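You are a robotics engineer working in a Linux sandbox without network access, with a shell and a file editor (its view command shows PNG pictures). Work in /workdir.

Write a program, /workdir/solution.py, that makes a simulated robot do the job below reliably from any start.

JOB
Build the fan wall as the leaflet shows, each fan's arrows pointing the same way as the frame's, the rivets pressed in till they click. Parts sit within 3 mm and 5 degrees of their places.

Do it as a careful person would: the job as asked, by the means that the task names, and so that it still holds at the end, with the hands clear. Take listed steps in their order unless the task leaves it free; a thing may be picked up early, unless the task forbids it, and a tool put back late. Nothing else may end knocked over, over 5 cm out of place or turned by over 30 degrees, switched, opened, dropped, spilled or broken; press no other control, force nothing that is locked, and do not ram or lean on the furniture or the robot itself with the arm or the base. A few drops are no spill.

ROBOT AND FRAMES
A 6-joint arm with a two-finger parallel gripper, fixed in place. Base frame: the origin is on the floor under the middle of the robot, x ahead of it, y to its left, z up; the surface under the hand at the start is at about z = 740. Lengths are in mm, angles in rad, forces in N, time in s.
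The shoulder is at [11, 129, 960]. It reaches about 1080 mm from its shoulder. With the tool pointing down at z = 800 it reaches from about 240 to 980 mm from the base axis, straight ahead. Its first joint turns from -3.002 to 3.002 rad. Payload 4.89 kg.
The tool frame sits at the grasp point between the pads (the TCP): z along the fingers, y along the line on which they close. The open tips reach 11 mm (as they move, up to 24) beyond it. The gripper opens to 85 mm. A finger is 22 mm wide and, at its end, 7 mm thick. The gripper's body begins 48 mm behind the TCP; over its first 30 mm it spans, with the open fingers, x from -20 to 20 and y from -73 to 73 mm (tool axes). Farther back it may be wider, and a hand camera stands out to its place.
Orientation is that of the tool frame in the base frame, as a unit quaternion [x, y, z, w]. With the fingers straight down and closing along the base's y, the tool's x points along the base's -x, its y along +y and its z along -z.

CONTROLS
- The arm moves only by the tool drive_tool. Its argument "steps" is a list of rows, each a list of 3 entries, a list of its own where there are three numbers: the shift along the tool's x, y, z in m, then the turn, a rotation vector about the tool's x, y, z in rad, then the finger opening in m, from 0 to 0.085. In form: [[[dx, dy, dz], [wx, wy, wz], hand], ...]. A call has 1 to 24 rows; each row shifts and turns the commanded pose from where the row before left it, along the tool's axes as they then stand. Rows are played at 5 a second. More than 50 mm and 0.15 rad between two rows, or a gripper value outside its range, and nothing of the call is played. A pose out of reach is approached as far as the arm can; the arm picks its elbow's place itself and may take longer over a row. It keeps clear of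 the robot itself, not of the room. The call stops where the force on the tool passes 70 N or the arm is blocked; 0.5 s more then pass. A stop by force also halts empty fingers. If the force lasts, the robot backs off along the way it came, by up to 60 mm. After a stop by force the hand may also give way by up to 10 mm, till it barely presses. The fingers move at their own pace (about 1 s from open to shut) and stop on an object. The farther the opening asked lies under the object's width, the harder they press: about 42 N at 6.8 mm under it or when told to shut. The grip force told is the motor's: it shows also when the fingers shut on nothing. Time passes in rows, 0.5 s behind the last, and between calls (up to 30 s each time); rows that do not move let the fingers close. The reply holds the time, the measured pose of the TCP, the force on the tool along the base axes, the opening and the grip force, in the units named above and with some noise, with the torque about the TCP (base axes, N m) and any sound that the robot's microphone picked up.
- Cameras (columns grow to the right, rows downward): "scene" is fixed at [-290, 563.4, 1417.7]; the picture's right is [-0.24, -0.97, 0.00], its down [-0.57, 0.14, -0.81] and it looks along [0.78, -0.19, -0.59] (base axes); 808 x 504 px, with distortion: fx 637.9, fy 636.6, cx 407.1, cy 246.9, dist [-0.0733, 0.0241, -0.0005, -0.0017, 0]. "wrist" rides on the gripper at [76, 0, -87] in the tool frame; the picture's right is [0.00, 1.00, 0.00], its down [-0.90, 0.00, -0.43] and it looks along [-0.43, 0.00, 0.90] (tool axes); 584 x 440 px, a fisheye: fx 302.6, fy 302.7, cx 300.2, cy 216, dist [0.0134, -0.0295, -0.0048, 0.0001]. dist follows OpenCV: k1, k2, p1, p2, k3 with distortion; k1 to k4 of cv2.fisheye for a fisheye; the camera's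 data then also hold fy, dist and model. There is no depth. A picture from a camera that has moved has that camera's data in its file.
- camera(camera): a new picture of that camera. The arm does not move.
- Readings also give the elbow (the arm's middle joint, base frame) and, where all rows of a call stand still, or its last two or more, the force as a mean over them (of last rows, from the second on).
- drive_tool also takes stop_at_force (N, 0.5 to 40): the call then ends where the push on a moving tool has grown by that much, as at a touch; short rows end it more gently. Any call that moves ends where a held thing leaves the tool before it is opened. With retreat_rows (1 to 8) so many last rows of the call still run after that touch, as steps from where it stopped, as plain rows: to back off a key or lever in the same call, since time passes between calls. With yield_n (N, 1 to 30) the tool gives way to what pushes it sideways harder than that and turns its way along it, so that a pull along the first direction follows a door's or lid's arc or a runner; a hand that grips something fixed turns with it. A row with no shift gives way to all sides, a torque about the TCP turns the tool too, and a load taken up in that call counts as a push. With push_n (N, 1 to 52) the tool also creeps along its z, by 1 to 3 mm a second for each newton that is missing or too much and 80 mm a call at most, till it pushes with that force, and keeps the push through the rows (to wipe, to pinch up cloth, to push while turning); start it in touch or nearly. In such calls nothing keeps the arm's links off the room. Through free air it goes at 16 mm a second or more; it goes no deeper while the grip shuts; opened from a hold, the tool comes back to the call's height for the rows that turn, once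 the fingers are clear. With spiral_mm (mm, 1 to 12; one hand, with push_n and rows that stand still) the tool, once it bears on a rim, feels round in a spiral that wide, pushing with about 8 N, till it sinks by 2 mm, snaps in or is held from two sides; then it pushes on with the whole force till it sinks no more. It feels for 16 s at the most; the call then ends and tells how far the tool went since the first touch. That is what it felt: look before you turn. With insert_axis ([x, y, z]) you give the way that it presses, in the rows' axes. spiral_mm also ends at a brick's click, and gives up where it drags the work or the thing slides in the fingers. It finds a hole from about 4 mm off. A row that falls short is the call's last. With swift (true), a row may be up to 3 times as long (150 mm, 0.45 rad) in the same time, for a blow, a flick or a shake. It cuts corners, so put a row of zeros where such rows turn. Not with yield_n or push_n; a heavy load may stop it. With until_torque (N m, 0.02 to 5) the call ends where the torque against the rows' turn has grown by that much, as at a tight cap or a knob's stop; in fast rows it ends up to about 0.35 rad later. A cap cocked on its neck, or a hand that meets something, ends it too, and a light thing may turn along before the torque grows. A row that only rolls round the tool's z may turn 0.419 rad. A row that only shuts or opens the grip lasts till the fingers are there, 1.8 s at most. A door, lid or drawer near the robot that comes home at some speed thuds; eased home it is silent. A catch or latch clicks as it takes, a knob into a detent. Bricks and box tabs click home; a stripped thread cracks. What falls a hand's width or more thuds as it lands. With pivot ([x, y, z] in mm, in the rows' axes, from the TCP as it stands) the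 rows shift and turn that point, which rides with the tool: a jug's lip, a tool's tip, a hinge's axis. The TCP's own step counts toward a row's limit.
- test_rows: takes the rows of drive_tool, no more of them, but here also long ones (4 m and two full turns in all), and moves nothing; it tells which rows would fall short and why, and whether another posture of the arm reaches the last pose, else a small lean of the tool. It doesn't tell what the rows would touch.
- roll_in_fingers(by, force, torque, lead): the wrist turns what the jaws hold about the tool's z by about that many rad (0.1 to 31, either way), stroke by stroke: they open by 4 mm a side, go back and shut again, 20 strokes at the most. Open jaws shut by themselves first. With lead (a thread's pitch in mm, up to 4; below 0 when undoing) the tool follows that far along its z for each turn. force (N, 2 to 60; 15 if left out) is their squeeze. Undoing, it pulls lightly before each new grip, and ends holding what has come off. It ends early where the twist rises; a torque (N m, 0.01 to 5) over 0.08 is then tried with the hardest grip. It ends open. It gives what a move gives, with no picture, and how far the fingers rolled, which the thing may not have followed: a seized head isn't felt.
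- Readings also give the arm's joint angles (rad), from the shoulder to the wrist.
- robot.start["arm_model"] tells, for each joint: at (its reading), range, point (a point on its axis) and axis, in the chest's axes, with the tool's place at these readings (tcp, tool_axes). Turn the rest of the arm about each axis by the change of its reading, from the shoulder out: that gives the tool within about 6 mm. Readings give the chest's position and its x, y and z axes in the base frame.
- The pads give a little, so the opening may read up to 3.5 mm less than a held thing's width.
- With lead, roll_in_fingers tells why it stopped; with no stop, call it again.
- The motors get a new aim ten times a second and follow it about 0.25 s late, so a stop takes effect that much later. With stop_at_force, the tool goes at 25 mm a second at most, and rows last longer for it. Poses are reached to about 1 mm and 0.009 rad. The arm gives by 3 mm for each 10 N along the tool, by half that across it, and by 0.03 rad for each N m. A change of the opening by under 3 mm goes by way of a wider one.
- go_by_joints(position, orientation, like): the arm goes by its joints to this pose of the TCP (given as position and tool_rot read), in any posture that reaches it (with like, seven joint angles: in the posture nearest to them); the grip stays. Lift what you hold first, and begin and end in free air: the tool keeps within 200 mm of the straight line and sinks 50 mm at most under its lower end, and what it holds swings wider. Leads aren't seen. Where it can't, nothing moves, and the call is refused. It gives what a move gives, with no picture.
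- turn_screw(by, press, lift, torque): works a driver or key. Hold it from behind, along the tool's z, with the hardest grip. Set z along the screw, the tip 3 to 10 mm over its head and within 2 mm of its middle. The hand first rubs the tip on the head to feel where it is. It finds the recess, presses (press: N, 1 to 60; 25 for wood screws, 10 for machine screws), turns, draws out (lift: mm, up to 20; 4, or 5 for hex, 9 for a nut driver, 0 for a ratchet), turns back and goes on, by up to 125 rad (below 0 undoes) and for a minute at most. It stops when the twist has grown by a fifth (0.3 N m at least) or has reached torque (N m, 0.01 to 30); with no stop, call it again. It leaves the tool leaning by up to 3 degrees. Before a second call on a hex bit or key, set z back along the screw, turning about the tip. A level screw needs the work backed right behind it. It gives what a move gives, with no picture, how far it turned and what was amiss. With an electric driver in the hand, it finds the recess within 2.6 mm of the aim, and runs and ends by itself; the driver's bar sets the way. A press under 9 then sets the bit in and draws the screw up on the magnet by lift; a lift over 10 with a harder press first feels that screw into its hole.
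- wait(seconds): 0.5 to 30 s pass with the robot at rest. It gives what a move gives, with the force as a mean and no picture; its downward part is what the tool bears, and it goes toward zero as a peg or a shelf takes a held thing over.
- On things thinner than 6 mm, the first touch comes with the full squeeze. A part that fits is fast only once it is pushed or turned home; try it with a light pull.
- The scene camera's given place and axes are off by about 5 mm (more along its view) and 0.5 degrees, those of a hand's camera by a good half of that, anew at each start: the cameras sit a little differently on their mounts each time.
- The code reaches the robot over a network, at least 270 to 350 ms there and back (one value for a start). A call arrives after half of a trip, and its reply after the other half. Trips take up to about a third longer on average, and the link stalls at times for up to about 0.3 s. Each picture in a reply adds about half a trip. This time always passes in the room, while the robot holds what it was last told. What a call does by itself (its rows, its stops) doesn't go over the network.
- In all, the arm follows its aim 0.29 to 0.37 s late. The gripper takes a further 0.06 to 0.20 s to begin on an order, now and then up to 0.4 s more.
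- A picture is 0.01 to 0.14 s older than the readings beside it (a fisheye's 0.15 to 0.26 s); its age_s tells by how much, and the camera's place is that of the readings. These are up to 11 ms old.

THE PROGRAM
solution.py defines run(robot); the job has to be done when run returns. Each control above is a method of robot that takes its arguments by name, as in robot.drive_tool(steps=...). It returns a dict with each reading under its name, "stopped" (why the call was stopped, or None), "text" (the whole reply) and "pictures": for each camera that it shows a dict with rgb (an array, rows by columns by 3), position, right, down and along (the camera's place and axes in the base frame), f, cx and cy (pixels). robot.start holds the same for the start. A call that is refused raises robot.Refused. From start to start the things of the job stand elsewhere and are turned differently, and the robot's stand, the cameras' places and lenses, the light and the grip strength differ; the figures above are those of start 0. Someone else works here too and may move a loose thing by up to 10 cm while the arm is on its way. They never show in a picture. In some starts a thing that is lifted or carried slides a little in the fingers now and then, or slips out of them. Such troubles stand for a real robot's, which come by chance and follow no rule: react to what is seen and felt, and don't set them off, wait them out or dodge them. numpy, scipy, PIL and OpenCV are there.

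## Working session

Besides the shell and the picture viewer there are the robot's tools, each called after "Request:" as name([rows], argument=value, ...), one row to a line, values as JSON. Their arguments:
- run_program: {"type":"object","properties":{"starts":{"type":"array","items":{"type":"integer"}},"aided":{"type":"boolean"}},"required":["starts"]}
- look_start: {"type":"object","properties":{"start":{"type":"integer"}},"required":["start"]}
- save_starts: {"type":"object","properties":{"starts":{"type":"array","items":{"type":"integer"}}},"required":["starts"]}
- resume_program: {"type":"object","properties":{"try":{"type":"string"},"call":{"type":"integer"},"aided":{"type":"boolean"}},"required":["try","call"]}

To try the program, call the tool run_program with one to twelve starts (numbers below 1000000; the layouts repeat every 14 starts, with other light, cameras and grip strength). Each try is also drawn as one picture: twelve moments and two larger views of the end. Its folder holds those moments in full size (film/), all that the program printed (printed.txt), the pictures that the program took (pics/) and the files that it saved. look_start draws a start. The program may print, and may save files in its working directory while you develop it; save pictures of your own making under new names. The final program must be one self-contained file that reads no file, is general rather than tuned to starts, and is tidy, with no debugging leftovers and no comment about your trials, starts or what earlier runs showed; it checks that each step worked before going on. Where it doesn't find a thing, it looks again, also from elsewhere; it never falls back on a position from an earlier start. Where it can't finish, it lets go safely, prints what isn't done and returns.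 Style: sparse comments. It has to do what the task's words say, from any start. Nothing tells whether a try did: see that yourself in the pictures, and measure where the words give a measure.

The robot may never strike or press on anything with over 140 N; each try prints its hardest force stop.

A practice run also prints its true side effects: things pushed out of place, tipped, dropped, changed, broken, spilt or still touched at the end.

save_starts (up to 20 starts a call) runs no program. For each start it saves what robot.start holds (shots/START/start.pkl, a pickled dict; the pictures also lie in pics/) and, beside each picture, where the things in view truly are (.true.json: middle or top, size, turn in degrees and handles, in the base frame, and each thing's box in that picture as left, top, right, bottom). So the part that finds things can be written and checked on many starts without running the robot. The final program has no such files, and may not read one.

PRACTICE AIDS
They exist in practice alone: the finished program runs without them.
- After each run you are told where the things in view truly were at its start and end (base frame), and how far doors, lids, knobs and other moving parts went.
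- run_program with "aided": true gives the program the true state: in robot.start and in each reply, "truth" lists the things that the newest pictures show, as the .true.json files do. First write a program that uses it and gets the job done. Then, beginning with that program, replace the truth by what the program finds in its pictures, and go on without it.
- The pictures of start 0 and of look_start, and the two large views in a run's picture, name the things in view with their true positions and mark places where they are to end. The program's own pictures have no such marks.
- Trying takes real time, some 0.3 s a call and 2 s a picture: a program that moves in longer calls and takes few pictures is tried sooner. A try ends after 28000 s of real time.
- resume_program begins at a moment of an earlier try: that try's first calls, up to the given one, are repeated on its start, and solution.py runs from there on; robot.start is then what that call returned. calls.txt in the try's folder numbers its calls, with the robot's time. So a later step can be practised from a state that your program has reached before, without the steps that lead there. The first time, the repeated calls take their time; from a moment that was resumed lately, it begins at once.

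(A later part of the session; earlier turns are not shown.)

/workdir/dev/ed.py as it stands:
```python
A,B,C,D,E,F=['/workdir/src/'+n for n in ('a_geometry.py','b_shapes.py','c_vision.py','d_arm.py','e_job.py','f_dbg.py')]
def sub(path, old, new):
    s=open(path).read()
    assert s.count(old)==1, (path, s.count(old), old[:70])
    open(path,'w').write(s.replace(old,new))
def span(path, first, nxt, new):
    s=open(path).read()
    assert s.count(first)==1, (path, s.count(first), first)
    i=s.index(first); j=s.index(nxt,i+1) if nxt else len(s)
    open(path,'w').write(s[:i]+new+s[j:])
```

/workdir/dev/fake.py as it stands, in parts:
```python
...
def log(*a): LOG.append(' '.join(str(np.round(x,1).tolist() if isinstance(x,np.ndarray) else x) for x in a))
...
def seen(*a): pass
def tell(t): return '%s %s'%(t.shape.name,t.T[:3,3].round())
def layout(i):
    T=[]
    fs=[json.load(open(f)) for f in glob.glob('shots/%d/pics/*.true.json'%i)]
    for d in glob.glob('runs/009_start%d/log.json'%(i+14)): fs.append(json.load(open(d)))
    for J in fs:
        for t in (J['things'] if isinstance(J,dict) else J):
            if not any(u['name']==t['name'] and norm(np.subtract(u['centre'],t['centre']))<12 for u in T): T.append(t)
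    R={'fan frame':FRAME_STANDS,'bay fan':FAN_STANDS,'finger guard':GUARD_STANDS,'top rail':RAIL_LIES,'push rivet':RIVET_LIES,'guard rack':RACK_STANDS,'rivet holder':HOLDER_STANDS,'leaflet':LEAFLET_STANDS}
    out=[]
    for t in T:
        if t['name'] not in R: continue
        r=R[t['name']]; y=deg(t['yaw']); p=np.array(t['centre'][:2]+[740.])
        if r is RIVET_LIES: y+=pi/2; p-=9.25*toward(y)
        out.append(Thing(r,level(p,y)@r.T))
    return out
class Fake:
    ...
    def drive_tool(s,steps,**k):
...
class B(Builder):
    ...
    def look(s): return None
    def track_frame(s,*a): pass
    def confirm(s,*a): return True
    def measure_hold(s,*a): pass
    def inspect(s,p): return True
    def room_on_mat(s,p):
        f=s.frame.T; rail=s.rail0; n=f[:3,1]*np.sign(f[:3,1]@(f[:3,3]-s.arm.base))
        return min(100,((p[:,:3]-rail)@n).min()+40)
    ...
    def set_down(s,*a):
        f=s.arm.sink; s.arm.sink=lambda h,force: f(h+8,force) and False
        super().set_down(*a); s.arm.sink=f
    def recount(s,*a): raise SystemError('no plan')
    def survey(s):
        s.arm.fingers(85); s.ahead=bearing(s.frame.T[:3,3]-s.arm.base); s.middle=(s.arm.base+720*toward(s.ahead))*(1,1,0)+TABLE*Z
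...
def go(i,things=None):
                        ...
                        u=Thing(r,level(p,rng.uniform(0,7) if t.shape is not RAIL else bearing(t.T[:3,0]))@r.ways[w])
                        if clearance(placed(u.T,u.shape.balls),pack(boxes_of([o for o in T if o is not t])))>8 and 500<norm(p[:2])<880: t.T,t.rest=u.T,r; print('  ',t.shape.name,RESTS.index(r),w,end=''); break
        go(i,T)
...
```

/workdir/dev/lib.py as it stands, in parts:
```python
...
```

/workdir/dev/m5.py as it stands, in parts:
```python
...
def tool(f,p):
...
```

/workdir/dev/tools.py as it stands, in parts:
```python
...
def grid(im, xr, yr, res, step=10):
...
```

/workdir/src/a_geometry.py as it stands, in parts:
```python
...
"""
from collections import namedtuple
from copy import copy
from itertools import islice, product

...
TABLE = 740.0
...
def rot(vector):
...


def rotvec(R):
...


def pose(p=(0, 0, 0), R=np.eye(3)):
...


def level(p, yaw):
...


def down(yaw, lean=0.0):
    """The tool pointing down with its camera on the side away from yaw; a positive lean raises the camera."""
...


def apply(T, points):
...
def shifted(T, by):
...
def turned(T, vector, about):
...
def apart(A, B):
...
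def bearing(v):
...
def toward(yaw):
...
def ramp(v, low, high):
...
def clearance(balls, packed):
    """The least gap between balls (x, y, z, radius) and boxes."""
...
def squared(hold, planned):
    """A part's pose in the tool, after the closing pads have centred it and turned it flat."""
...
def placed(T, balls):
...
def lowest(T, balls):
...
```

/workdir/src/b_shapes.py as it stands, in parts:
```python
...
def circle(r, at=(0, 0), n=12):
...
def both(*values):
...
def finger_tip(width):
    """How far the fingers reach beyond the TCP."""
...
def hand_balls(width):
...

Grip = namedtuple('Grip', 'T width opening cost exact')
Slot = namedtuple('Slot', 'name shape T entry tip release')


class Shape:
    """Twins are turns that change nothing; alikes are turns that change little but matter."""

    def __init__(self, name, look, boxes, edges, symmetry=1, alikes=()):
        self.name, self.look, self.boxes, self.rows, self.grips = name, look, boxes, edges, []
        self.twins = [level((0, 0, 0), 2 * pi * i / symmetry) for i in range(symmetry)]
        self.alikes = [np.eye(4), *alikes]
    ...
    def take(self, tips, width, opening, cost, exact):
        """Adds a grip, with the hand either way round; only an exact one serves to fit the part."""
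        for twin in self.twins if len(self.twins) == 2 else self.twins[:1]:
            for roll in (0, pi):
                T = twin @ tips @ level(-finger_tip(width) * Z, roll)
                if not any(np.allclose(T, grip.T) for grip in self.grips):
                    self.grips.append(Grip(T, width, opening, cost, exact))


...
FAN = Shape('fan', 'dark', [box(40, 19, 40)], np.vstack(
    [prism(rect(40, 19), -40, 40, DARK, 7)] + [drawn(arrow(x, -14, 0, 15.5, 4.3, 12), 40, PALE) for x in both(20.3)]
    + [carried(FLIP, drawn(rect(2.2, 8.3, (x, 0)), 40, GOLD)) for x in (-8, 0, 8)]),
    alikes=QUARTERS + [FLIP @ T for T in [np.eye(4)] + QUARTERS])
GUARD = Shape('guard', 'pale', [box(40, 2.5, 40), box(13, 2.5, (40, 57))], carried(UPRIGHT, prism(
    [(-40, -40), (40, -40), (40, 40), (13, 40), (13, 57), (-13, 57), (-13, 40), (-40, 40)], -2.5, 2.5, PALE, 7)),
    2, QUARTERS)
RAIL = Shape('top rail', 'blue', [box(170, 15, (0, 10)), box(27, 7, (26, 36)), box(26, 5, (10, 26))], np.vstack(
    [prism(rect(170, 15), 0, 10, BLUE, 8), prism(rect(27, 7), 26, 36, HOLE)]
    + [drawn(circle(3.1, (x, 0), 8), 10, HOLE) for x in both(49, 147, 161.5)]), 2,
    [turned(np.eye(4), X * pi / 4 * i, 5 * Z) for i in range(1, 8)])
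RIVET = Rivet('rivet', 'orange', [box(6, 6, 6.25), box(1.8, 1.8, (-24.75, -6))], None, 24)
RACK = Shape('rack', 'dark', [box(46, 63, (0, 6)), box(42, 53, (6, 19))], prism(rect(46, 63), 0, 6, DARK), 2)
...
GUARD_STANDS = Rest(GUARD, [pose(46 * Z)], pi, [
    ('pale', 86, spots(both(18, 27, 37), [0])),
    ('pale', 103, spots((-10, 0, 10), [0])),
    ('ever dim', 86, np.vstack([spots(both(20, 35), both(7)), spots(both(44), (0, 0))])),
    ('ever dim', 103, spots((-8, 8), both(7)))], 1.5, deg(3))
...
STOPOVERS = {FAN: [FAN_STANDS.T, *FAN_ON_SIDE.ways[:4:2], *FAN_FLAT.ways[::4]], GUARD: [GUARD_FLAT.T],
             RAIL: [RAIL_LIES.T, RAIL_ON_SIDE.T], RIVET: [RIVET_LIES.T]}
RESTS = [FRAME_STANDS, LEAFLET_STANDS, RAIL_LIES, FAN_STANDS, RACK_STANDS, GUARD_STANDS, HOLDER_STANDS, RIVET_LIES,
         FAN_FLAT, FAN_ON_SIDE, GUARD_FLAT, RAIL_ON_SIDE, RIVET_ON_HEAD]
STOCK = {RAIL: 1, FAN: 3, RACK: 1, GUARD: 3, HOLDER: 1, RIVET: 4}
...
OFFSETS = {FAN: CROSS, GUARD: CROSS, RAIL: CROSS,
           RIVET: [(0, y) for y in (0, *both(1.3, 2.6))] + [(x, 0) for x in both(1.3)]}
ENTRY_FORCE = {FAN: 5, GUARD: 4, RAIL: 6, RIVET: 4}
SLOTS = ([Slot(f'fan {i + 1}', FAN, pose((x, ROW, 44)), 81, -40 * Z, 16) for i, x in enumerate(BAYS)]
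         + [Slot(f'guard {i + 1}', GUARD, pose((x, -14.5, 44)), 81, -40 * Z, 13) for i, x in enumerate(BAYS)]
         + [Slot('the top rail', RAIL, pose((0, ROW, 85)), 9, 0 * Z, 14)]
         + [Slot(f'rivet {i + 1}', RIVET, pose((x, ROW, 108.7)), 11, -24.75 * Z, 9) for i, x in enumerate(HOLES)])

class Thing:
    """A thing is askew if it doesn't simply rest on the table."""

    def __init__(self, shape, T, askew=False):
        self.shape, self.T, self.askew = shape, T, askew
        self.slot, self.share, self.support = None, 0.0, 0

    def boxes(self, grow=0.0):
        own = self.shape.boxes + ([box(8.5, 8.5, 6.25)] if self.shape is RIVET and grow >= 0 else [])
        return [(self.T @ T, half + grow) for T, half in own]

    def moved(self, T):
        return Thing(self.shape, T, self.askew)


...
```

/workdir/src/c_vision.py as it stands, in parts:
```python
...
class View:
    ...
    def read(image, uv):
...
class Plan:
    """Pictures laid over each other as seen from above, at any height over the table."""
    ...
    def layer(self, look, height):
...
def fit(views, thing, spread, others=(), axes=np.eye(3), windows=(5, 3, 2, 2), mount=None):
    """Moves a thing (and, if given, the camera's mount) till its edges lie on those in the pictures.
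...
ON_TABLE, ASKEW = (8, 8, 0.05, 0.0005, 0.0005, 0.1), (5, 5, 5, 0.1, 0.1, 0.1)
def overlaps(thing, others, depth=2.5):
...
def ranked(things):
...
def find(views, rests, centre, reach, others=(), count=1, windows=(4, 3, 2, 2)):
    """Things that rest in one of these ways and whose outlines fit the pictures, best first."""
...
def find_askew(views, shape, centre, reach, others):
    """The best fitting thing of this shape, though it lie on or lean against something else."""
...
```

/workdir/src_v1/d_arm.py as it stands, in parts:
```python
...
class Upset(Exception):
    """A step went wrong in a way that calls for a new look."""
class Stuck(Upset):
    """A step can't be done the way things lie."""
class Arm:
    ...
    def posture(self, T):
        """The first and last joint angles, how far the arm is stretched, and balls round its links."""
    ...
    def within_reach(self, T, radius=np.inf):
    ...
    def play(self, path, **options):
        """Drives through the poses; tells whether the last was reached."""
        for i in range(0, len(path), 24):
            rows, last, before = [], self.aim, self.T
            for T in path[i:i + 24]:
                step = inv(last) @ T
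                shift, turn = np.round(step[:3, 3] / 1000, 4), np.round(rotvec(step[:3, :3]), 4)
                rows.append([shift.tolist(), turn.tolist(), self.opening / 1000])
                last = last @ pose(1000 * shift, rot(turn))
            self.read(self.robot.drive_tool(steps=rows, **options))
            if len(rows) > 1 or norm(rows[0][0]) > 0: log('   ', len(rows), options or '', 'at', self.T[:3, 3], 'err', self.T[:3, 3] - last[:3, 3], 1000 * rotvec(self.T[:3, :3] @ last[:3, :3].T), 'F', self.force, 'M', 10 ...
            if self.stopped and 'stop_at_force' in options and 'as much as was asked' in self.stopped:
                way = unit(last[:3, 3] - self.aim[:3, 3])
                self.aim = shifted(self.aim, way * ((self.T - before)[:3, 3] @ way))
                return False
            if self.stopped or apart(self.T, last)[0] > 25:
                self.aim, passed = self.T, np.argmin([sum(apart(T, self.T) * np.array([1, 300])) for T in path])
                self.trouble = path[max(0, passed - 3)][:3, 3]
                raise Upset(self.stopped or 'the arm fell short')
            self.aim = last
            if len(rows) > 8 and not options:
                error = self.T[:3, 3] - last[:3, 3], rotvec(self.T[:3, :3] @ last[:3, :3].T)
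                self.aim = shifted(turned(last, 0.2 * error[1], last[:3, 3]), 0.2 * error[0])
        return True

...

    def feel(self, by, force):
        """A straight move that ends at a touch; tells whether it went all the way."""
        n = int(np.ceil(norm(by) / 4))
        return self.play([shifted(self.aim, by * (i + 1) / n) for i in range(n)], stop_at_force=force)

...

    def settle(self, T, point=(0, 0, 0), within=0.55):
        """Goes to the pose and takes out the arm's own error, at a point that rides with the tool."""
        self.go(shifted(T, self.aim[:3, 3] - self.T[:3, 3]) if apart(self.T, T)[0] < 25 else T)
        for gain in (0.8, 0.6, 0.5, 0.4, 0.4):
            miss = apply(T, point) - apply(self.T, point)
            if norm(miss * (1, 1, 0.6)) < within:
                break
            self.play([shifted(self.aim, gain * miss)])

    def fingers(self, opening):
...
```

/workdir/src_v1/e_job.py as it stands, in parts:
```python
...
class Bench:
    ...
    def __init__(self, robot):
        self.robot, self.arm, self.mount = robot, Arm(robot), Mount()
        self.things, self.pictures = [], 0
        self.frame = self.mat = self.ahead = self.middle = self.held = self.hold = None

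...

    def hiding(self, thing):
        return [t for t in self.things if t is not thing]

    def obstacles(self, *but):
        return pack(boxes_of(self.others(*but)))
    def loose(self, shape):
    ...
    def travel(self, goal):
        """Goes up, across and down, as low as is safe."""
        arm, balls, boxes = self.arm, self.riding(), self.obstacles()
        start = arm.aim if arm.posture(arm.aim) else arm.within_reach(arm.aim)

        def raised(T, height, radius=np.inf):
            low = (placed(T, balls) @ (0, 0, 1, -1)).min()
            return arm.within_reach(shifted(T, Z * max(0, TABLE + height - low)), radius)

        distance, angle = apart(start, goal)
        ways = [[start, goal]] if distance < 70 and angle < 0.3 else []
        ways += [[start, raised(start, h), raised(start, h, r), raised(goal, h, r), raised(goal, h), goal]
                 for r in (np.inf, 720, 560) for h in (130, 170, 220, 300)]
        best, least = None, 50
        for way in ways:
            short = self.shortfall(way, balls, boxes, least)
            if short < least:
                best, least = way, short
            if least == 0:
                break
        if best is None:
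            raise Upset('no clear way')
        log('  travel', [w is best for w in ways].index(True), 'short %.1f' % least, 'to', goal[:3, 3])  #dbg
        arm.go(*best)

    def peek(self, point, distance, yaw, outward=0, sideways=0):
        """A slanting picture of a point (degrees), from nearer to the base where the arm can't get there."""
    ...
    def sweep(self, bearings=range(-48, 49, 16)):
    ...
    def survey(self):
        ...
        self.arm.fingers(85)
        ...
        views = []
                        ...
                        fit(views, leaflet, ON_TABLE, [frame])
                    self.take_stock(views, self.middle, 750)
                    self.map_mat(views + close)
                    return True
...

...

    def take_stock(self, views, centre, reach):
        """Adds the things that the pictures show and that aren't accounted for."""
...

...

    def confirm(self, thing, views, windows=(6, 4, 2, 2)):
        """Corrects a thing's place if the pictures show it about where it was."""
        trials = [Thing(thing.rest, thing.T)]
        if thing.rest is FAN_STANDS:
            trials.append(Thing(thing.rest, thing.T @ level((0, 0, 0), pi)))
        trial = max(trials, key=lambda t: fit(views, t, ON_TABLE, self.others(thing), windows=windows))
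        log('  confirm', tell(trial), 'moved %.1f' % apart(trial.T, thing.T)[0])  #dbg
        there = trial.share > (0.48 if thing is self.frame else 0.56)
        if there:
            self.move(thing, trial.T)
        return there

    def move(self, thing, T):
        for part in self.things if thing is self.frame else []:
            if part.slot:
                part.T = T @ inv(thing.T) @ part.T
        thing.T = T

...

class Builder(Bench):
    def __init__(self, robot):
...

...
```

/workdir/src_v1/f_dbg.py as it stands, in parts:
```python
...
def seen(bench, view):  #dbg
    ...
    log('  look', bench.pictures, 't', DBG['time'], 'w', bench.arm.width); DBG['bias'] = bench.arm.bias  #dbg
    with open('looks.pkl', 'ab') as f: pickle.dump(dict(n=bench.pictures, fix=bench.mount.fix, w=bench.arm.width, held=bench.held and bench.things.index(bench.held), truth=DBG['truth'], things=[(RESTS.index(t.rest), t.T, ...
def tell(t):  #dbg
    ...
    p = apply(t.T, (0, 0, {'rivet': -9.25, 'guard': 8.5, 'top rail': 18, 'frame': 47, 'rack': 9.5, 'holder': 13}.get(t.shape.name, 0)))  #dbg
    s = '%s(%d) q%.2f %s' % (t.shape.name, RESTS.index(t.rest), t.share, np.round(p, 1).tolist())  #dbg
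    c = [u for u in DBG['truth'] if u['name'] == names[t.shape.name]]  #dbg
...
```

```bash
cd /workdir; cat > /tmp/e.py <<'EOF'
exec(open('/workdir/dev/ed.py').read())
# ---- arm
sub(D,"            self.read(self.robot.drive_tool(steps=rows, **options))\n",'''            try:
                self.read(self.robot.drive_tool(steps=rows, **options))
            except self.robot.Refused as refusal:
                raise Upset(f'a move was refused: {refusal}')
''')
span(D,"    def feel(","    def settle(",'''    def feel(self, by, force, step=4.0):
        """A straight move that ends at a touch; tells whether it went all the way."""
        n = int(np.ceil(norm(by) / step))
        return self.play([shifted(self.aim, by * (i + 1) / n) for i in range(n)], stop_at_force=force)

    def sink(self, height, force, step=4.0):
        """Lowers the tool to this height, past touches that give way; tells whether it got there."""
        for _ in range(4):
            before = self.T[2, 3]
            if before < height + 0.5 or self.feel(Z * (height - before), force, step):
                return True
            if before - self.T[2, 3] < 0.8:
                break
        return False

''')
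# ---- bench
sub(E,"            low = (placed(T, balls) @ (0, 0, 1, -1)).min()\n            return arm.within_reach(shifted(T, Z * max(0, TABLE + height - low)), radius)",
      "            return arm.within_reach(shifted(T, Z * max(0, TABLE + height - lowest(T, balls))), radius)")
sub(E,"        arm.go(*best)\n",'''        arm.go(*best[:-1])
        self.check_grip()
        arm.go(goal)
        self.check_grip()

    def holds(self):
        return self.arm.width > self.width - min(0.5 * self.width, 16)

    def check_grip(self):
        if self.held and not self.holds():
            self.arm.trouble = self.arm.T[:3, 3]
            raise Upset(f'the {self.held.shape.name} has slipped out')
''')
sub(E,"self.middle = self.held = self.hold = None","self.middle = None\n        self.held = self.hold = self.width = None")
sub(E,'''    def hiding(self, thing):
        return [t for t in self.things if t is not thing]

''','')
sub(E,"self.take_stock(views, self.middle, 750)\n                    self.map_mat","self.take_stock(views, self.middle, 750, False)\n                    self.map_mat")
span(E,"    def take_stock(","    def room_on_mat(",'''    def take_stock(self, views, centre, reach, close):
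        """Adds the things that the pictures show and that aren't accounted for."""
        for shape, count in STOCK.items():
            missing, found = count - sum(t.shape is shape for t in self.things), []
            for rack in self.loose(RACK) if shape is GUARD and missing else []:
                found = find(views, [GUARD_STANDS], rack.T[:3, 3], 70, self.things, missing)
                found = [t for t in found if t.share > 0.58]
            if len(found) < missing:
                rests = [r for r in RESTS if r.shape is shape]
                found += find(views, rests, centre, reach, self.things + found, missing - len(found))
            found = [t for t in found if t.share > (0.25 if shape is RIVET and not close else 0.55)]
            sure = [t for t in found if t.share > 0.7]
            if close and shape.grips and len(sure) < missing:
                for thing in find_askew(views, shape, centre, reach, self.things + sure):
                    log('  askew', tell(thing))  #dbg
                    rivals = [t for t in found if overlaps(t, [thing], 0.5)]
                    if thing.share > 0.58 and thing.support > max([35] + [1.25 * t.support for t in rivals]):
                        found = ranked([t for t in found if t not in rivals] + [thing])[:missing]
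            self.things += found
            for t in found: log('  stock', tell(t))  #dbg

    def recount(self, views, centre, reach, close):
        """Forgets loose things that the pictures don't show where they were, and takes stock anew."""
        self.confirm(self.frame, views)
        near = [t for t in self.others() if t.shape in STOCK and not t.slot
                and norm((t.T[:3, 3] - centre)[:2]) < reach - 60]
        lost = [t for t in near if not self.confirm(t, views)]
        self.things = [t for t in self.things if t not in lost]
        self.take_stock(views, centre, reach, close)
        self.things += [t for t in lost if not t.shape.grips and not self.loose(t.shape)]

    def views_of(self, point, distance=340):
        slants = (-90, 0, 30), (-90, 36, 0), (-90, 0, -30), (0, -24, 0)
        return [v for slant in slants for v in self.peek(point * (1, 1, 0) + TABLE * Z, distance, *slant)]

    def look_around(self, point):
        views = self.views_of(point)
        if views:
            self.recount(views, point * (1, 1, 0) + TABLE * Z, 260, True)

    def hunt(self, shape, near):
        """Searches the whole table for a part, at last piece by piece."""
        self.recount(self.sweep(), self.middle, 750, False)
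        places = [self.arm.base + r * toward(self.ahead + deg(a)) for r in (600, 880) for a in range(-36, 37, 18)]
        for place in sorted(places, key=lambda p: norm((p - near)[:2])):
            if not self.loose(shape):
                self.look_around(place)

    def map_mat(self, views):
        """How far each place is from the mat's edge and from things on it that are not parts."""
        plan = Plan(views, self.middle, 700, 5, [])
        mat, corner = (np.nan_to_num(plan.layer('clear', 0)) > 0.8).astype(np.uint8), plan.grid[0, 0, :2]
        for part in (t for t in self.things if t.shape.grips):
            for x, y, _, r in placed(part.T, part.shape.balls):
                cv2.circle(mat, np.rint(((x, y) - corner) / 5).astype(int).tolist(), int(r / 5 + 4), 1, -1)
        mat[[0, -1]] = mat[:, [0, -1]] = 0
        self.mat = corner, 5 * cv2.distanceTransform(mat, cv2.DIST_L2, 3)

''')
span(E,"    def confirm(","    def move(",'''    def confirm(self, thing, views, windows=(6, 4, 2, 2)):
        """Corrects a thing's place if the pictures show it about where it was."""
        trials = []
        for alike in thing.shape.alikes:
            trials.append(thing.moved(thing.T @ alike))
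            fit(views, trials[-1], 0.3 * np.array(ASKEW) if thing.askew else ON_TABLE, self.others(thing),
                windows=windows)
            if trials[0].share > 0.8:
                break
        trial = max(trials, key=lambda t: t.support + 12 * (t is trials[0]))
        log('  confirm', tell(trial), 'moved %.1f' % apart(trial.T, thing.T)[0], trials.index(trial))  #dbg
        there = trial.share > (0.48 if thing is self.frame else 0.56)
        if there:
            self.move(thing, trial.T)
        return there

''')
span(E,"class Builder(Bench):",None,'''class Planner(Bench):
    """Chooses parts, grips, and places to set a part down where it has to be taken a second time."""

    def __init__(self, robot):
        super().__init__(robot)
        self.misses = Counter()

    def rate(self, poses, widths, boxes, least):
        """What it costs to take these poses; infinite if one is out of reach or too close to something."""
        balls, cost = np.vstack([hand_balls(w) for w in widths]), 0.0
        for T in poses:
            gap = self.gap(T, balls, boxes)
            if gap is None or gap < least:
                return np.inf
            _, last, stretch, _ = self.arm.posture(T)
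            cost = max(cost, 0.35 * max(0, 13 - gap) + 0.07 * max(0, stretch - 785) + 8 * max(0, abs(last) - 2.6))
        return cost

    def rate_pick(self, T, grip, boxes, least):
        T = T @ grip.T
        if T[2, 2] > -0.5:
            return np.inf
        poses = [T, shifted(T, 20 * Z), T @ pose(-18 * Z), T @ pose(-36 * Z)]
        lean = np.arccos(min(1, -T[2, 2]))
        return self.rate(poses, (grip.width, grip.opening), boxes, least) + lean * (2 if T[2, 0] > 0 else 5)

    def best_seat(self, slot, G, width, boxes):
        """The cheapest way to bring a part, held like this, into its place: cost, seat in the frame, and how
        far above it the fingers have to let go."""
        for short in (0, 6, 12) if slot.entry > 50 else [0]:
            options = []
            for seat in (slot.T @ twin for twin in slot.shape.twins):
                T = shifted(self.frame.T @ seat @ G, short * Z)
                if T[2, 2] < -0.45:
                    poses = [shifted(T, Z * (slot.entry + 6 - short)), T, T @ pose(-20 * Z)]
                    cost = self.rate(poses, (width, width + slot.release), boxes, 0.5)
                    along = abs(T[:3, 2] @ self.frame.T[:3, 0]) if slot.shape is RIVET else 0
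                    options += [(cost + 8 * along + short, seat, short)] if cost < np.inf else []
            if options:
                return min(options, key=lambda o: o[0])
        return None

    def plan(self, slot):
        """A part, a grip, and the stopover that is needed if that grip doesn't suit the part's place."""
        shape, parts = slot.shape, self.loose(slot.shape)
        boxes, final, picks = self.obstacles(*parts), {}, []
        for grip in (g for g in shape.grips if g.exact):
            seat = self.best_seat(slot, grip.T, grip.width, boxes)
            if seat:
                final[grip] = seat[0]
        for part in parts:
            if shape is RIVET:
                part.T = max((part.T @ twin for twin in shape.twins), key=lambda T: T[2, 0])
            boxes = self.obstacles(part)
            for grip in shape.grips:
                rating = self.rate_pick(part.T, grip, boxes, 1.0)
                if rating < np.inf:
                    cost = grip.cost + rating + 1.5 * self.misses[part] + 3 * self.misses[grip] - 30 * part.askew
                    picks.append((cost, part, grip, rating))
        picks.sort(key=lambda p: p[0])
        least, best = np.inf, None
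        for cost, part, grip, rating in picks:
            cost += final.get(grip, np.inf) + 8 * (rating > 7)
            if cost < least:
                least, best = cost, (part, grip, None)
        for detour, way, onward in self.detours(shape, sorted(final, key=lambda g: final[g] + g.cost)):
            spots = {}
            for cost, part, grip, _ in picks[:60]:
                if cost + detour < least and laying(shape, way, grip) is not None:
                    if part not in spots:
                        spots[part] = list(islice(self.spots(part, way, onward), 120))
                    stop = self.stopover(part, grip, way, spots[part])
                    if stop:
                        least, best = cost + detour, (part, grip, stop)
        return best

    @staticmethod
    def detours(shape, wanted):
        """Ways to lay a part down, with their cost and the grips that lead on from them toward a wanted one."""
        ways, cost = dict(enumerate(STOPOVERS[shape])), 12
        while wanted:
            laid = []
            for i, way in list(ways.items()):
                onward = [g for g in wanted if (way @ g.T)[2, 2] < -0.6
                          and lowest(way @ g.T, hand_balls(g.width)) > 0.5]
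                if onward:
                    laid.append(ways.pop(i))
                    yield cost + 2 * min(i, 2), way, onward[:12]
            wanted = [g for g in shape.grips if any(laying(shape, way, g) is not None for way in laid)]
            wanted.sort(key=lambda g: g.cost)
            cost += 16

    def spots(self, part, way, onward=()):
        """Free places and turns on the mat, near ones first, from which one of these grips can take the part."""
        boxes = self.obstacles(part)
        places = [self.middle + (x, y, 0) for x, y in product(range(-480, 481, 30), repeat=2)]
        places = [p for p in places if 480 < norm((p - self.arm.base)[:2]) < 840 and self.room_on_mat(p[None]) > 40]
        places.sort(key=lambda p: norm(p - part.T[:3, 3]) - 4 * min(self.room_on_mat(p[None]), 100))
        for place, yaw in product(places[:90], deg(np.arange(0, 360, 20))):
            balls = placed(level(place, yaw) @ way, part.shape.balls)
            if self.room_on_mat(balls) > 20 and clearance(balls, boxes) > 25 and (
                    not onward or any(self.rate_pick(level(place, yaw) @ way, g, boxes, 13) < 3 for g in onward)):
                yield level(place, yaw)

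    def stopover(self, part, grip, way, spots):
        """The pose in which this grip lets the part go at one of the spots, and the pose it then rests in."""
        release, boxes = laying(part.shape, way, grip), self.obstacles(part)
        start = part.T @ grip.T
        for spot in sorted(spots, key=lambda s: apart(s @ release @ grip.T, start) @ np.array([1, 60])):
            if self.rate_pick(spot @ release, grip, boxes, 13) < 7:
                return spot @ release, spot @ way
        return None


class Builder(Planner):
    def __init__(self, robot):
        super().__init__(robot)
        self.play = np.eye(4)
        self.grip = self.source = self.stop = self.mishap = None

    def pick(self, part, grip):
        """Takes the part, unless closer looks call for a new plan."""
        arm = self.arm
        planned, views = part.T, []
        for back in (75, 32):
            T = arm.within_reach(part.T @ grip.T @ pose(-back * Z))
            if views:
                arm.go(T)
            else:
                self.travel(T)
                arm.fingers(grip.opening)
            views.append(self.look())
            if not self.confirm(part, views[-1:]):
                arm.trouble = part.T[:3, 3]
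                raise Upset(f'the {part.shape.name} is not where it was')
            distance, angle = apart(planned, part.T)
            if distance > 8 or angle > 0.15:
                return
        self.confirm(part, views, (2, 2))
        self.misses.update([part, grip])
        T = part.T @ grip.T
        arm.settle(T @ pose(-32 * Z if part.shape is not RIVET else -16 * Z), within=0.6 if grip.opening > 80 else 1)
        arm.trouble = part.T[:3, 3]
        if not arm.feel((T - arm.T)[:3, 3] - 2 * T[:3, 2], 7):
            raise Upset('the fingers met something')
        arm.settle(T, within=0.7)
        arm.fingers(0)
        low, high = (grip.width - 3.5, grip.width + 1.5) if grip.exact or part.shape is not RIVET else (10, 34)
        if not low < arm.width < high:
            arm.fingers(grip.opening)
            raise Upset(f'the {part.shape.name} is not in the fingers')
        self.misses[grip] -= 1
        self.held, self.grip, self.width, self.source = part, grip, arm.width, part.T
        self.hold = squared(inv(arm.T) @ part.T, inv(grip.T))
        if not arm.feel(20 * Z, 25):
            self.let_go(grip.opening)
            raise Upset(f'the {part.shape.name} is stuck')
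        self.check_grip()

    def measure_hold(self, view):
        """Sees how the part sits in the fingers; tells whether it was seen.

        The picture tells small changes poorly, so the hold is taken to have changed only on good evidence.
        """
        self.check_grip()
        part, axes, others = self.held, view.tool[:3, :3], self.others()
        view = copy(view)
        view.hand = view.hand[:-len(part.boxes())]

        def attempt(hold, turns):
            trial = part.moved(view.tool @ hold)
            fit([view], trial, (2, 0.3, 2, 0.004, 0.06 if turns else 0.003, 0.004), others, axes, (7, 5, 3, 2, 2))
            return trial

        best = attempt(self.hold, False)
        if best.share < 0.75:
            slides = [pose((x, 0, z)) @ self.hold for x in (0, *both(5, 10)) for z in range(-5, 26, 5)]
            turns = [turned(pose((0, 0, z)) @ self.hold, Y * a, Z * (finger_tip(self.width) - depth))
                     for a in (0, *both(*np.arange(0.08, 0.7, 0.08))) for z in (0, 4, 10) for depth in (3, 16)]
            for holds, free, margin in (([self.hold @ a for a in part.shape.alikes[1:]], False, 0.15),
                                        (slides, False, 0.12), (turns, True, 0.18)):
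                trials = [attempt(hold, free) for hold in holds if best.share < 0.75]
                trials = [t for t in trials if t.share > best.share + margin and t.support > best.support]
                best = max(trials, key=lambda t: t.support, default=best)
        hold = inv(view.tool) @ best.T
        log('  hold', tell(best), 'shift', (hold - self.hold)[:3, 3], 1000 * rotvec(hold[:3, :3] @ self.hold[:3, :3].T))  #dbg
        shift, turn = apart(hold, self.hold)
        if best.share > 0.45:
            gain = 1 if turn > 0.03 or part.shape is RIVET else ramp(shift, 0.5, 2.5)
            self.hold = pose(self.hold[:3, 3] + gain * (hold - self.hold)[:3, 3],
                             (hold if turn > 0.03 else self.hold)[:3, :3])
        return best.share > 0.45

    def let_go(self, opening):
        arm = self.arm
        self.held.T = arm.T @ self.hold
        self.held = self.stop = None
        arm.fingers(min(opening, 85))
        arm.go(arm.aim @ pose(-20 * Z), step=20)

    def set_down(self, release, result):
        arm, part = self.arm, self.held
        self.travel(arm.within_reach(shifted(release, 30 * Z) @ inv(self.hold)))
        if self.grip.exact or part.shape is not RIVET:
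            self.measure_hold(self.look())
        T = arm.aim if apart(self.hold, inv(self.grip.T))[1] > 0.5 else shifted(release, 30 * Z) @ inv(self.hold)
        arm.settle(T, within=1.0)
        self.check_grip()
        arm.sink(arm.T[2, 3] - 20, 4)
        arm.sink(arm.T[2, 3] - 22, 4, 2)
        arm.go(shifted(arm.aim, 0.8 * Z))
        self.let_go(self.grip.opening)
        part.T, part.askew = result, part.askew and result is self.source

    def put_back(self):
        """Sets the held part down on a free place, or else where it came from."""
        part, grip = self.held, self.grip._replace(T=frozen(inv(self.hold)))
        for way in STOPOVERS[part.shape]:
            if laying(part.shape, way, grip) is not None:
                stop = self.stopover(part, grip, way, list(islice(self.spots(part, way), 120)))
                if stop:
                    self.grip = grip
                    return self.set_down(*stop)
        self.set_down(self.source, self.source)

    def line_up(self, slot):
        """Brings the held part over its place and measures both; gives the seat and how far short to let go."""
        arm = self.arm
        seat = self.best_seat(slot, inv(self.hold), self.width, self.obstacles())
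        if seat:
            over = shifted(self.frame.T @ seat[1], Z * (slot.entry + 24)) @ inv(self.hold)
            if slot.shape is GUARD:
                side = self.frame.T[:3, 1] * np.sign(self.frame.T[:3, 1] @ (arm.base - over[:3, 3]))
                over = shifted(over, 85 * side + 8 * Z)
            self.travel(arm.within_reach(over))
            view = self.look()
            if not self.measure_hold(view) and slot.shape is FAN:
                raise Stuck('the fan sits unclearly in the fingers')
            if slot.shape is not RIVET:
                self.track_frame([view])
            elif self.offset(self.rail(), [view]) is None:
                self.find_holes(slot)
            seat = self.best_seat(slot, inv(self.hold), self.width, self.obstacles())
        if not seat:
            raise Stuck(f'{slot.name} is out of reach')
        return seat[1:]

    def insert(self, slot):
        arm, part = self.arm, self.held
        seat, short = self.line_up(slot)
        offsets = list(OFFSETS[slot.shape])
        for _ in range(len(offsets) + 2):
            home = self.frame.T @ self.play @ pose((*offsets[0], 0)) @ seat @ inv(self.hold)
            entry = shifted(home, Z * (slot.entry + 4))
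            if apart(arm.T, entry)[0] > 16:
                self.travel(arm.within_reach(shifted(entry, 14 * Z)))
            arm.settle(entry, apply(self.hold, slot.tip))
            self.check_grip()
            entered = arm.sink(home[2, 3] + max(0, slot.entry - 8), ENTRY_FORCE[slot.shape], 1.5)
            log('  entry', offsets[0], entered, 'left %.1f' % (arm.T - home)[2, 3])  #dbg
            if entered:
                touched = not arm.sink(home[2, 3] + (short or (0 if slot.shape is RIVET else -5)), 10)
                log('  seated, left %.1f' % (arm.T - home)[2, 3], short)  #dbg
                self.check_grip()
                if (arm.T - home)[2, 3] < min(9, slot.entry - 4) + short:
                    arm.go(shifted(arm.aim, 1.0 * touched * Z))
                    self.let_go(self.width + slot.release)
                    part.slot, part.askew, part.T = slot, False, self.frame.T @ self.play @ seat
                    return
            arm.feel(Z * ((entry - arm.T)[2, 3] + 6), 30)
            before, view = self.hold, self.look()
            self.measure_hold(view)
            if norm(apply(self.hold, slot.tip) - apply(before, slot.tip)) > 2.5:
                seat, short = self.line_up(slot)
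            else:
                self.hold, offsets = before, offsets[1:] + offsets[:1]
        raise Stuck(f'{slot.name} does not go in')

    def rail(self):
        return next(t for t in self.things if t.shape is RAIL and t.slot)

    def offset(self, part, views, height=0.0):
        """How far above its place a fitted part is seen, starting from this height; None if it isn't seen there."""
        trial = part.moved(shifted(part.T, height * Z))
        fit(views, trial, (1.2, 1.2, 2.5, 0.008, 0.008, 0.008), self.others(part))
        log('  offset', height, tell(trial), trial.support, 'off', (trial.T - part.T)[:3, 3])  #dbg
        off = (trial.T - part.T)[:3, 3]
        return off[2] if trial.share > 0.62 and norm(off[:2]) < 2.8 else None

    def side_views(self, part):
        centre = part.T[:3, 3] * (1, 1, 0) + (TABLE + 85) * Z
        return [v for slant in ((-90, 42, 0), (-90, 12, 30), (-90, 12, -30)) for v in self.peek(centre, 240, *slant)]

    def make_sure(self, part):
        """Checks that a fitted part is home, and pushes it there if it isn't."""
        arm = self.arm
        if part.shape is RIVET:
            part.T = shifted(part.T, Z * (PRESSED - part.T[2, 3]))
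            if self.push(part) and arm.snapped:
                return
        else:
            arm.go(arm.within_reach(shifted(arm.aim, 45 * Z)))
            height = self.offset(part, [self.look()])
            if height is not None and height < 2:
                return
        for _ in range(3):
            views = self.side_views(part)
            self.track_frame(views)
            heights = (self.offset(part, views, h) for h in range(0, part.slot.entry + 1, 4))
            height = next((h for h in heights if h is not None), None)
            if height is None:
                break
            if height < 2 and (arm.snapped or part.shape is not RIVET):
                return
            if self.push(part, height) and part.shape is RIVET:
                return
        self.things.remove(part)
        arm.trouble = part.T[:3, 3]
        raise Upset(f'{part.slot.name} is not in its place')

    def find_holes(self, slot):
        """Sees from above where the rail's holes are, as the rail has some play on its pins."""
        rail = self.rail()
        views = self.peek(apply(self.frame.T, slot.T[:3, 3]), 190, -90)
        self.track_frame(views)
        trial = rail.moved(rail.T)
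        fit(views, trial, (0.6, 0.6, 0.05, 0.0005, 0.0005, 0.004), self.others(rail), windows=(3, 2, 2))
        log('  holes', tell(trial), 'off', apply(inv(rail.T), trial.T[:3, 3]))  #dbg
        if trial.share > 0.6:
            rail.T = trial.T
        seat = min((rail.slot.T @ twin for twin in RAIL.twins), key=lambda s: apart(self.frame.T @ s, rail.T)[1])
        self.play = inv(self.frame.T) @ rail.T @ inv(seat)

    def push(self, part, height=8.0):
        """Presses a part home with the shut fingers; tells whether they were stopped at the right height."""
        arm = self.arm
        top = part.T[:3, 3] * (1, 1, 0) + Z * apply(part.T, part.shape.corners)[:, 2].max()
        out, along = bearing(top - arm.base), bearing(self.frame.T[:3, 0])
        boxes, options = self.obstacles(part), []
        for yaw, tilt in product(along + np.arange(4) * pi / 2, deg([0, 8, 16])):
            R = rot(toward(out - pi / 2) * tilt) @ down(yaw)
            T = pose(top - finger_tip(0) * R[:, 2], R)
            cost = self.rate([T, shifted(T, (height + 17) * Z)], [0], boxes, 1)
            options.append((cost + 15 * tilt + 0.3 * apart(T, arm.aim)[1], T))
        cost, T = min(options, key=lambda o: o[0])
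        if cost == np.inf:
            return False
        self.travel(shifted(T, (height + 17) * Z))
        arm.fingers(0)
        arm.settle(shifted(T, (height + 4) * Z), within=0.8)
        for force in (8, 16, 30) if part.shape is RIVET else (8, 16):
            arm.feel(Z * ((T - arm.T)[2, 3] - 7), force, 2.5)
            left = (arm.T - T)[2, 3]
            log('  press', force, 'left %.1f' % left, arm.snapped)  #dbg
            if left < 2 and (arm.snapped or part.shape is not RIVET):
                break
        arm.go(shifted(arm.aim, 25 * Z))
        return -3.5 < left < 2

    def fetch(self, slot):
        """Gets a part into the hand in a grip that suits its place, or a step nearer to that."""
        if not self.loose(slot.shape):
            self.hunt(slot.shape, self.middle if self.mishap is None else self.mishap)
        if slot.shape is RIVET:
            self.find_holes(slot)
        choice = self.plan(slot)
        if choice is None:
            self.arm.trouble = next((t.T[:3, 3] for t in self.loose(slot.shape)), None)
            raise Stuck(f'no {slot.shape.name} can be taken')
        part, grip, self.stop = choice
        log('  plan', tell(part), 'w', round(grip.width), 'cost %.1f' % grip.cost, 'z', (part.T @ grip.T)[:3, 2], self.stop and self.stop[0][:3, 3])  #dbg
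        self.pick(part, grip)

    def recover(self, upset):
        """Gets the hand free and the picture of the table right again."""
        arm = self.arm
        if self.held and not self.holds():
            self.things.remove(self.held)
            self.held = None
        if self.held and isinstance(upset, Stuck):
            self.put_back()
        elif not self.held and arm.trouble is not None:
            self.mishap = arm.trouble
            arm.go(arm.within_reach(arm.aim @ pose(-35 * Z)))
            arm.fingers(85)
            self.look_around(self.mishap)

    def fill(self, slot):
        """Tries until the slot is filled or there is no hope; tells which."""
        upset, stuck = None, 0
        for _ in range(24):
            try:
                if upset:
                    self.recover(upset)
                log('==', slot.name)  #dbg
                upset = self.arm.trouble = None
                part = next((t for t in self.things if t.slot is slot), self.held)
                if part is None:
                    self.fetch(slot)
                elif part.slot:
                    self.make_sure(part)
                    return True
                elif self.stop:
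                    self.set_down(*self.stop)
                else:
                    self.arm.snapped = False
                    self.insert(slot)
            except Upset as error:
                upset, stuck = error, stuck + isinstance(error, Stuck)
                log('!!', upset)  #dbg
                print(slot.name, str(upset)[:40])  #dbg
                if stuck > 3:
                    break
        return False

    def build(self):
        """Gives the slots that are left to do."""
        if not self.survey():
            return SLOTS
        for i, slot in enumerate(SLOTS):
            if not self.fill(slot):
                return SLOTS[i:]
        return []

    def withdraw(self):
        try:
            if self.held and self.holds():
                self.put_back()
            self.held = None
            self.travel(self.arm.within_reach(shifted(self.arm.aim, Z * max(0, TABLE + 260 - self.arm.aim[2, 3]))))
        except Upset as upset:
            print('Could not withdraw:', upset)


def run(robot):
    builder = Builder(robot)
    left = builder.build()
    builder.withdraw()
    if left:
        print('Not done:', ', '.join(slot.name for slot in left))
''')
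sub(E,"self.grip._replace(T=frozen(inv(self.hold)))","replace(self.grip, T=inv(self.hold))")
sub(A,"from collections import namedtuple\nfrom copy import copy\n","from collections import Counter, namedtuple\nfrom copy import copy\n")
sub(B,"Grip = namedtuple('Grip', 'T width opening cost exact')\nSlot = namedtuple('Slot', 'name shape T entry tip release')\n",
'''Slot = namedtuple('Slot', 'name shape T entry tip release')


class Grip:
    """The tool's pose on a part; only an exact grip serves to fit the part."""

    def __init__(self, T, width, opening, cost=0.0, exact=False):
        self.T, self.width, self.opening, self.cost, self.exact = T, width, opening, cost, exact
''')
sub(B,"with the hand either way round; only an exact one serves to fit the part.","with the hand either way round.")
sub(E,"replace(self.grip, T=inv(self.hold))","Grip(inv(self.hold), self.grip.width, self.grip.opening, exact=self.grip.exact)")
sub(B,"SLOTS = (","PRESSED = TABLE + 101.25\nSLOTS = (")
sub(B,"class Thing:",'''def laying(shape, way, grip):
    """The pose over the table in which this grip lets a part go so that it rests in this way, if there is one."""
    poses = [way @ twin for twin in shape.twins if (way @ twin @ grip.T)[2, 2] < -0.55]
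    if not poses:
        return None
    T = min(poses, key=lambda T: abs((T @ grip.T)[2, 1]))
    drop = max(0, 1.5 - lowest(T @ grip.T, hand_balls(grip.width)))
    return shifted(T, drop * Z) if drop < 4 else None


class Thing:''')
# ---- debug
sub(F,"things=[(RESTS.index(t.rest), t.T, t.slot and t.slot.name) for","things=[(t.shape.name, t.T, t.slot and t.slot.name, t.askew) for")
sub(F,"s = '%s(%d) q%.2f %s' % (t.shape.name, RESTS.index(t.rest), t.share, np.round(p, 1).tolist())","s = '%s(%s%.0f) q%.2f %s' % (t.shape.name, 'askew ' * t.askew, np.degrees(np.arccos(np.clip(t.T[2, 2], -1, 1))), t.share, np.round(p, 1).tolist())")
EOF
python /tmp/e.py; grep -n "\.rest\b\|Thing(" src/*.py | cut -c1-150; python - <<'E'
s=open('/workdir/dev/fake.py').read()
s=s.replace("Thing(r,","Thing(r.shape,").replace("t.T,t.rest=u.T,r;","t.T=u.T;")
s=s.replace("def measure_hold(s,*a): pass","def measure_hold(s,*a): return True\n    def offset(s,*a): return 0.0\n    def push(s,*a): super().push(*a); return True")
s=s.replace("""        f=s.arm.sink; s.arm.sink=lambda h,force: f(h+8,force) and False
""","""        f=s.arm.sink; s.arm.sink=lambda h,force,step=4: f(h+6,force)
""").replace("def recount(s,*a): raise SystemError('no plan')","def recount(s,*a): raise SystemError('no plan')\n    def views_of(s,*a): return [1]")
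open('/workdir/dev/fake.py','w').write(s)
E
time python dev/fake.py 0,1,2,3,4,5,6,7,8,9,10,11,12,13 2>&1 | cut -c1-260
```

```text
src/b_shapes.py:314:        return Thing(self.shape, T, self.askew)
src/c_vision.py:221:            if len(found) < room and new and is_borne(Thing(shape, T), others, 7):
src/c_vision.py:323:                thing = Thing(rest.shape, place @ way)
src/c_vision.py:337:        things = [Thing(shape, T, True) for T in poses]
0 14 left [] rows 1567 8s stops 1 short [] []
1 15 left [] rows 1708 8s stops 3 short [] []
2 15 left [] rows 1451 7s stops 0 short [] []
3 15 left [] rows 1604 9s stops 2 short [] []
4 15 left [] rows 1570 11s stops 1 short [] []
5 14 left [] rows 1506 7s stops 0 short [] []
6 15 left [] rows 1537 7s stops 0 short [] []
7 15 left [] rows 1760 12s stops 3 short [] []
8 15 left [] rows 1479 9s stops 1 short [] []
9 14 left [] rows 1596 9s stops 2 short [] []
10 15 left [] rows 1668 12s stops 3 short [] []
11 12 left [] rows 1644 12s stops 3 short [] []
12 15 left [] rows 1576 12s stops 1 short [] []
13 15 left [] rows 1548 12s stops 0 short [] []
real	2m17.020s
user	2m17.053s
sys	0m0.092s
```

```bash
cd /workdir; sed -i 's/PRESSED = TABLE + 101.25/PRESSED = TABLE + 100.7/' src/b_shapes.py; (timeout 550 python dev/fake.py 0,1,2,3,4,5,6 tumble 2>&1 | grep -v '^$' | cut -c1-300 > /tmp/t1 &  timeout 550 python dev/fake.py 7,8,9,10,11,12,13 tumble 2>&1 | grep -v '^$' | cut -c1-300 > /tmp/t2; wait); cat /tmp/t1 /tmp/t2
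```

```text
   fan 9 3   guard 10 0   top rail 11 1   rivet 12 0guard 3 no guard can be taken
0 14 left == guard 3 no plan; loose ['guard [660. 306. 742.]', 'rivet [540. 250. 746.]', 'rivet [567. 183. 748.]', 'rivet [726. 408. 748.]', 'rivet [902. 371. 748.]'] rows 816 4s stops 1 short [] ['!! no guard can be taken']
   fan 8 4   guard 10 0   top rail 11 0   rivet 12 0guard 3 no guard can be taken
1 15 left == guard 3 no plan; loose ['guard [391. 328. 742.]', 'rivet [750. 431. 746.]', 'rivet [574. 641. 748.]', 'rivet [627. 445. 748.]', 'rivet [706. 382. 748.]'] rows 875 4s stops 2 short [] ['!! no guard can be taken']
   fan 9 1   guard 10 1   top rail 11 1   rivet 12 0guard 3 no guard can be taken
2 15 left == guard 3 no plan; loose ['guard [499. 141. 742.]', 'rivet [618. 113. 746.]', 'rivet [842. 316. 748.]', 'rivet [562. 319. 748.]', 'rivet [800. 151. 748.]'] rows 807 4s stops 1 short [] ['!! no guard can be taken']
   fan 9 0   guard 10 2   top rail 11 0   rivet 12 0fan 3 no fan can be taken
3 15 left == fan 3 no plan; loose ['fan [489. 728. 780.]', 'guard [634.  86. 742.]', 'guard [785. 330. 786.]', 'guard [809. 368. 786.]', 'rivet [832. 223. 746.]', 'rivet [821. 471. 748.]', 'rivet [797. 169. 748.]', 'rivet [572. 282. 748.]'] rows 379 2s stops 0 short [] ['!! no fan can be taken']
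   fan 9 5   guard 10 1   top rail 11 1   rivet 12 04 15 left [] rows 2000 16s stops 6 short [] []
   fan 9 4   guard 10 0   top rail 11 0   rivet 12 05 14 left [] rows 1880 12s stops 4 short [] []
   fan 8 4   guard 10 1   top rail 11 1   rivet 12 0fan 3 no clear way
fan 3 no clear way
fan 3 no clear way
fan 3 no clear way
fan 3 no clear way
fan 3 no clear way
fan 3 no clear way
fan 3 no clear way
fan 3 no clear way
fan 3 no clear way
fan 3 no clear way
fan 3 no clear way
fan 3 no clear way
fan 3 no clear way
fan 3 no clear way
fan 3 no clear way
fan 3 no clear way
fan 3 no clear way
fan 3 no clear way
fan 3 no clear way
fan 3 no clear way
fan 3 no clear way
fan 3 no clear way
fan 3 no clear way
6 15 left ['fan 3', 'guard 1', 'guard 2', 'guard 3', 'the top rail', 'rivet 1', 'rivet 2', 'rivet 3', 'rivet 4'] rows 380 60s stops 24 short [] ['!! no clear way', '!! no clear way', '!! no clear way']
   fan 9 3   guard 10 0   top rail 11 0   rivet 12 0guard 3 no guard can be taken
7 15 left == guard 3 no plan; loose ['guard [701. 523. 742.]', 'rivet [514. 225. 746.]', 'rivet [565. 363. 748.]', 'rivet [789. 267. 748.]', 'rivet [623. 428. 748.]'] rows 871 5s stops 2 short [] ['!! no guard can be taken']
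   fan 9 1   guard 10 2   top rail 11 1   rivet 12 0guard 3 no clear way
guard 3 no clear way
guard 3 no clear way
guard 3 no clear way
guard 3 no clear way
guard 3 no clear way
guard 3 no clear way
guard 3 no clear way
guard 3 no clear way
guard 3 no clear way
guard 3 no clear way
guard 3 no clear way
guard 3 no clear way
guard 3 no clear way
guard 3 no clear way
guard 3 no clear way
guard 3 no clear way
guard 3 no clear way
guard 3 no clear way
guard 3 no clear way
guard 3 no clear way
guard 3 no clear way
guard 3 no clear way
8 15 left ['guard 3', 'the top rail', 'rivet 1', 'rivet 2', 'rivet 3', 'rivet 4'] rows 823 17s stops 1 short [] ['!! no clear way', '!! no clear way', '!! no clear way']
   fan 8 6   guard 10 2   top rail 11 1   rivet 12 09 14 left ['fan 3', 'guard 1', 'guard 2', 'guard 3', 'the top rail', 'rivet 1', 'rivet 2', 'rivet 3', 'rivet 4'] rows 980 28s stops 12 short [] []
   fan 9 5   guard 10 3   top rail 11 1   rivet 12 0guard 3 no guard can be taken
10 15 left == guard 3 no plan; loose ['guard [482. 193. 742.]', 'rivet [633. 142. 746.]', 'rivet [805. 413. 748.]', 'rivet [796. 144. 748.]', 'rivet [906.  64. 748.]'] rows 876 4s stops 2 short [] ['!! no guard can be taken']
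   fan 8 1   guard 10 1   top rail 11 1   rivet 12 011 12 left [] rows 2019 10s stops 6 short [] []
   fan 9 1   guard 10 2   top rail 11 0   rivet 12 0fan 3 no clear way
fan 3 no clear way
fan 3 no clear way
fan 3 no clear way
fan 3 no clear way
fan 3 no clear way
fan 3 no clear way
fan 3 no clear way
fan 3 no clear way
fan 3 no clear way
fan 3 no clear way
fan 3 no clear way
fan 3 no clear way
fan 3 no clear way
fan 3 no clear way
fan 3 no clear way
fan 3 no clear way
fan 3 no clear way
fan 3 no clear way
fan 3 no clear way
fan 3 no clear way
fan 3 no clear way
fan 3 no clear way
fan 3 no clear way
12 15 left ['fan 3', 'guard 1', 'guard 2', 'guard 3', 'the top rail', 'rivet 1', 'rivet 2', 'rivet 3', 'rivet 4'] rows 390 47s stops 24 short [] ['!! no clear way', '!! no clear way', '!! no clear way']
   fan 9 5   guard 10 0   top rail 11 0   rivet 12 013 15 left ['guard 3', 'the top rail', 'rivet 1', 'rivet 2', 'rivet 3', 'rivet 4'] rows 1475 11s stops 14 short [] []
```

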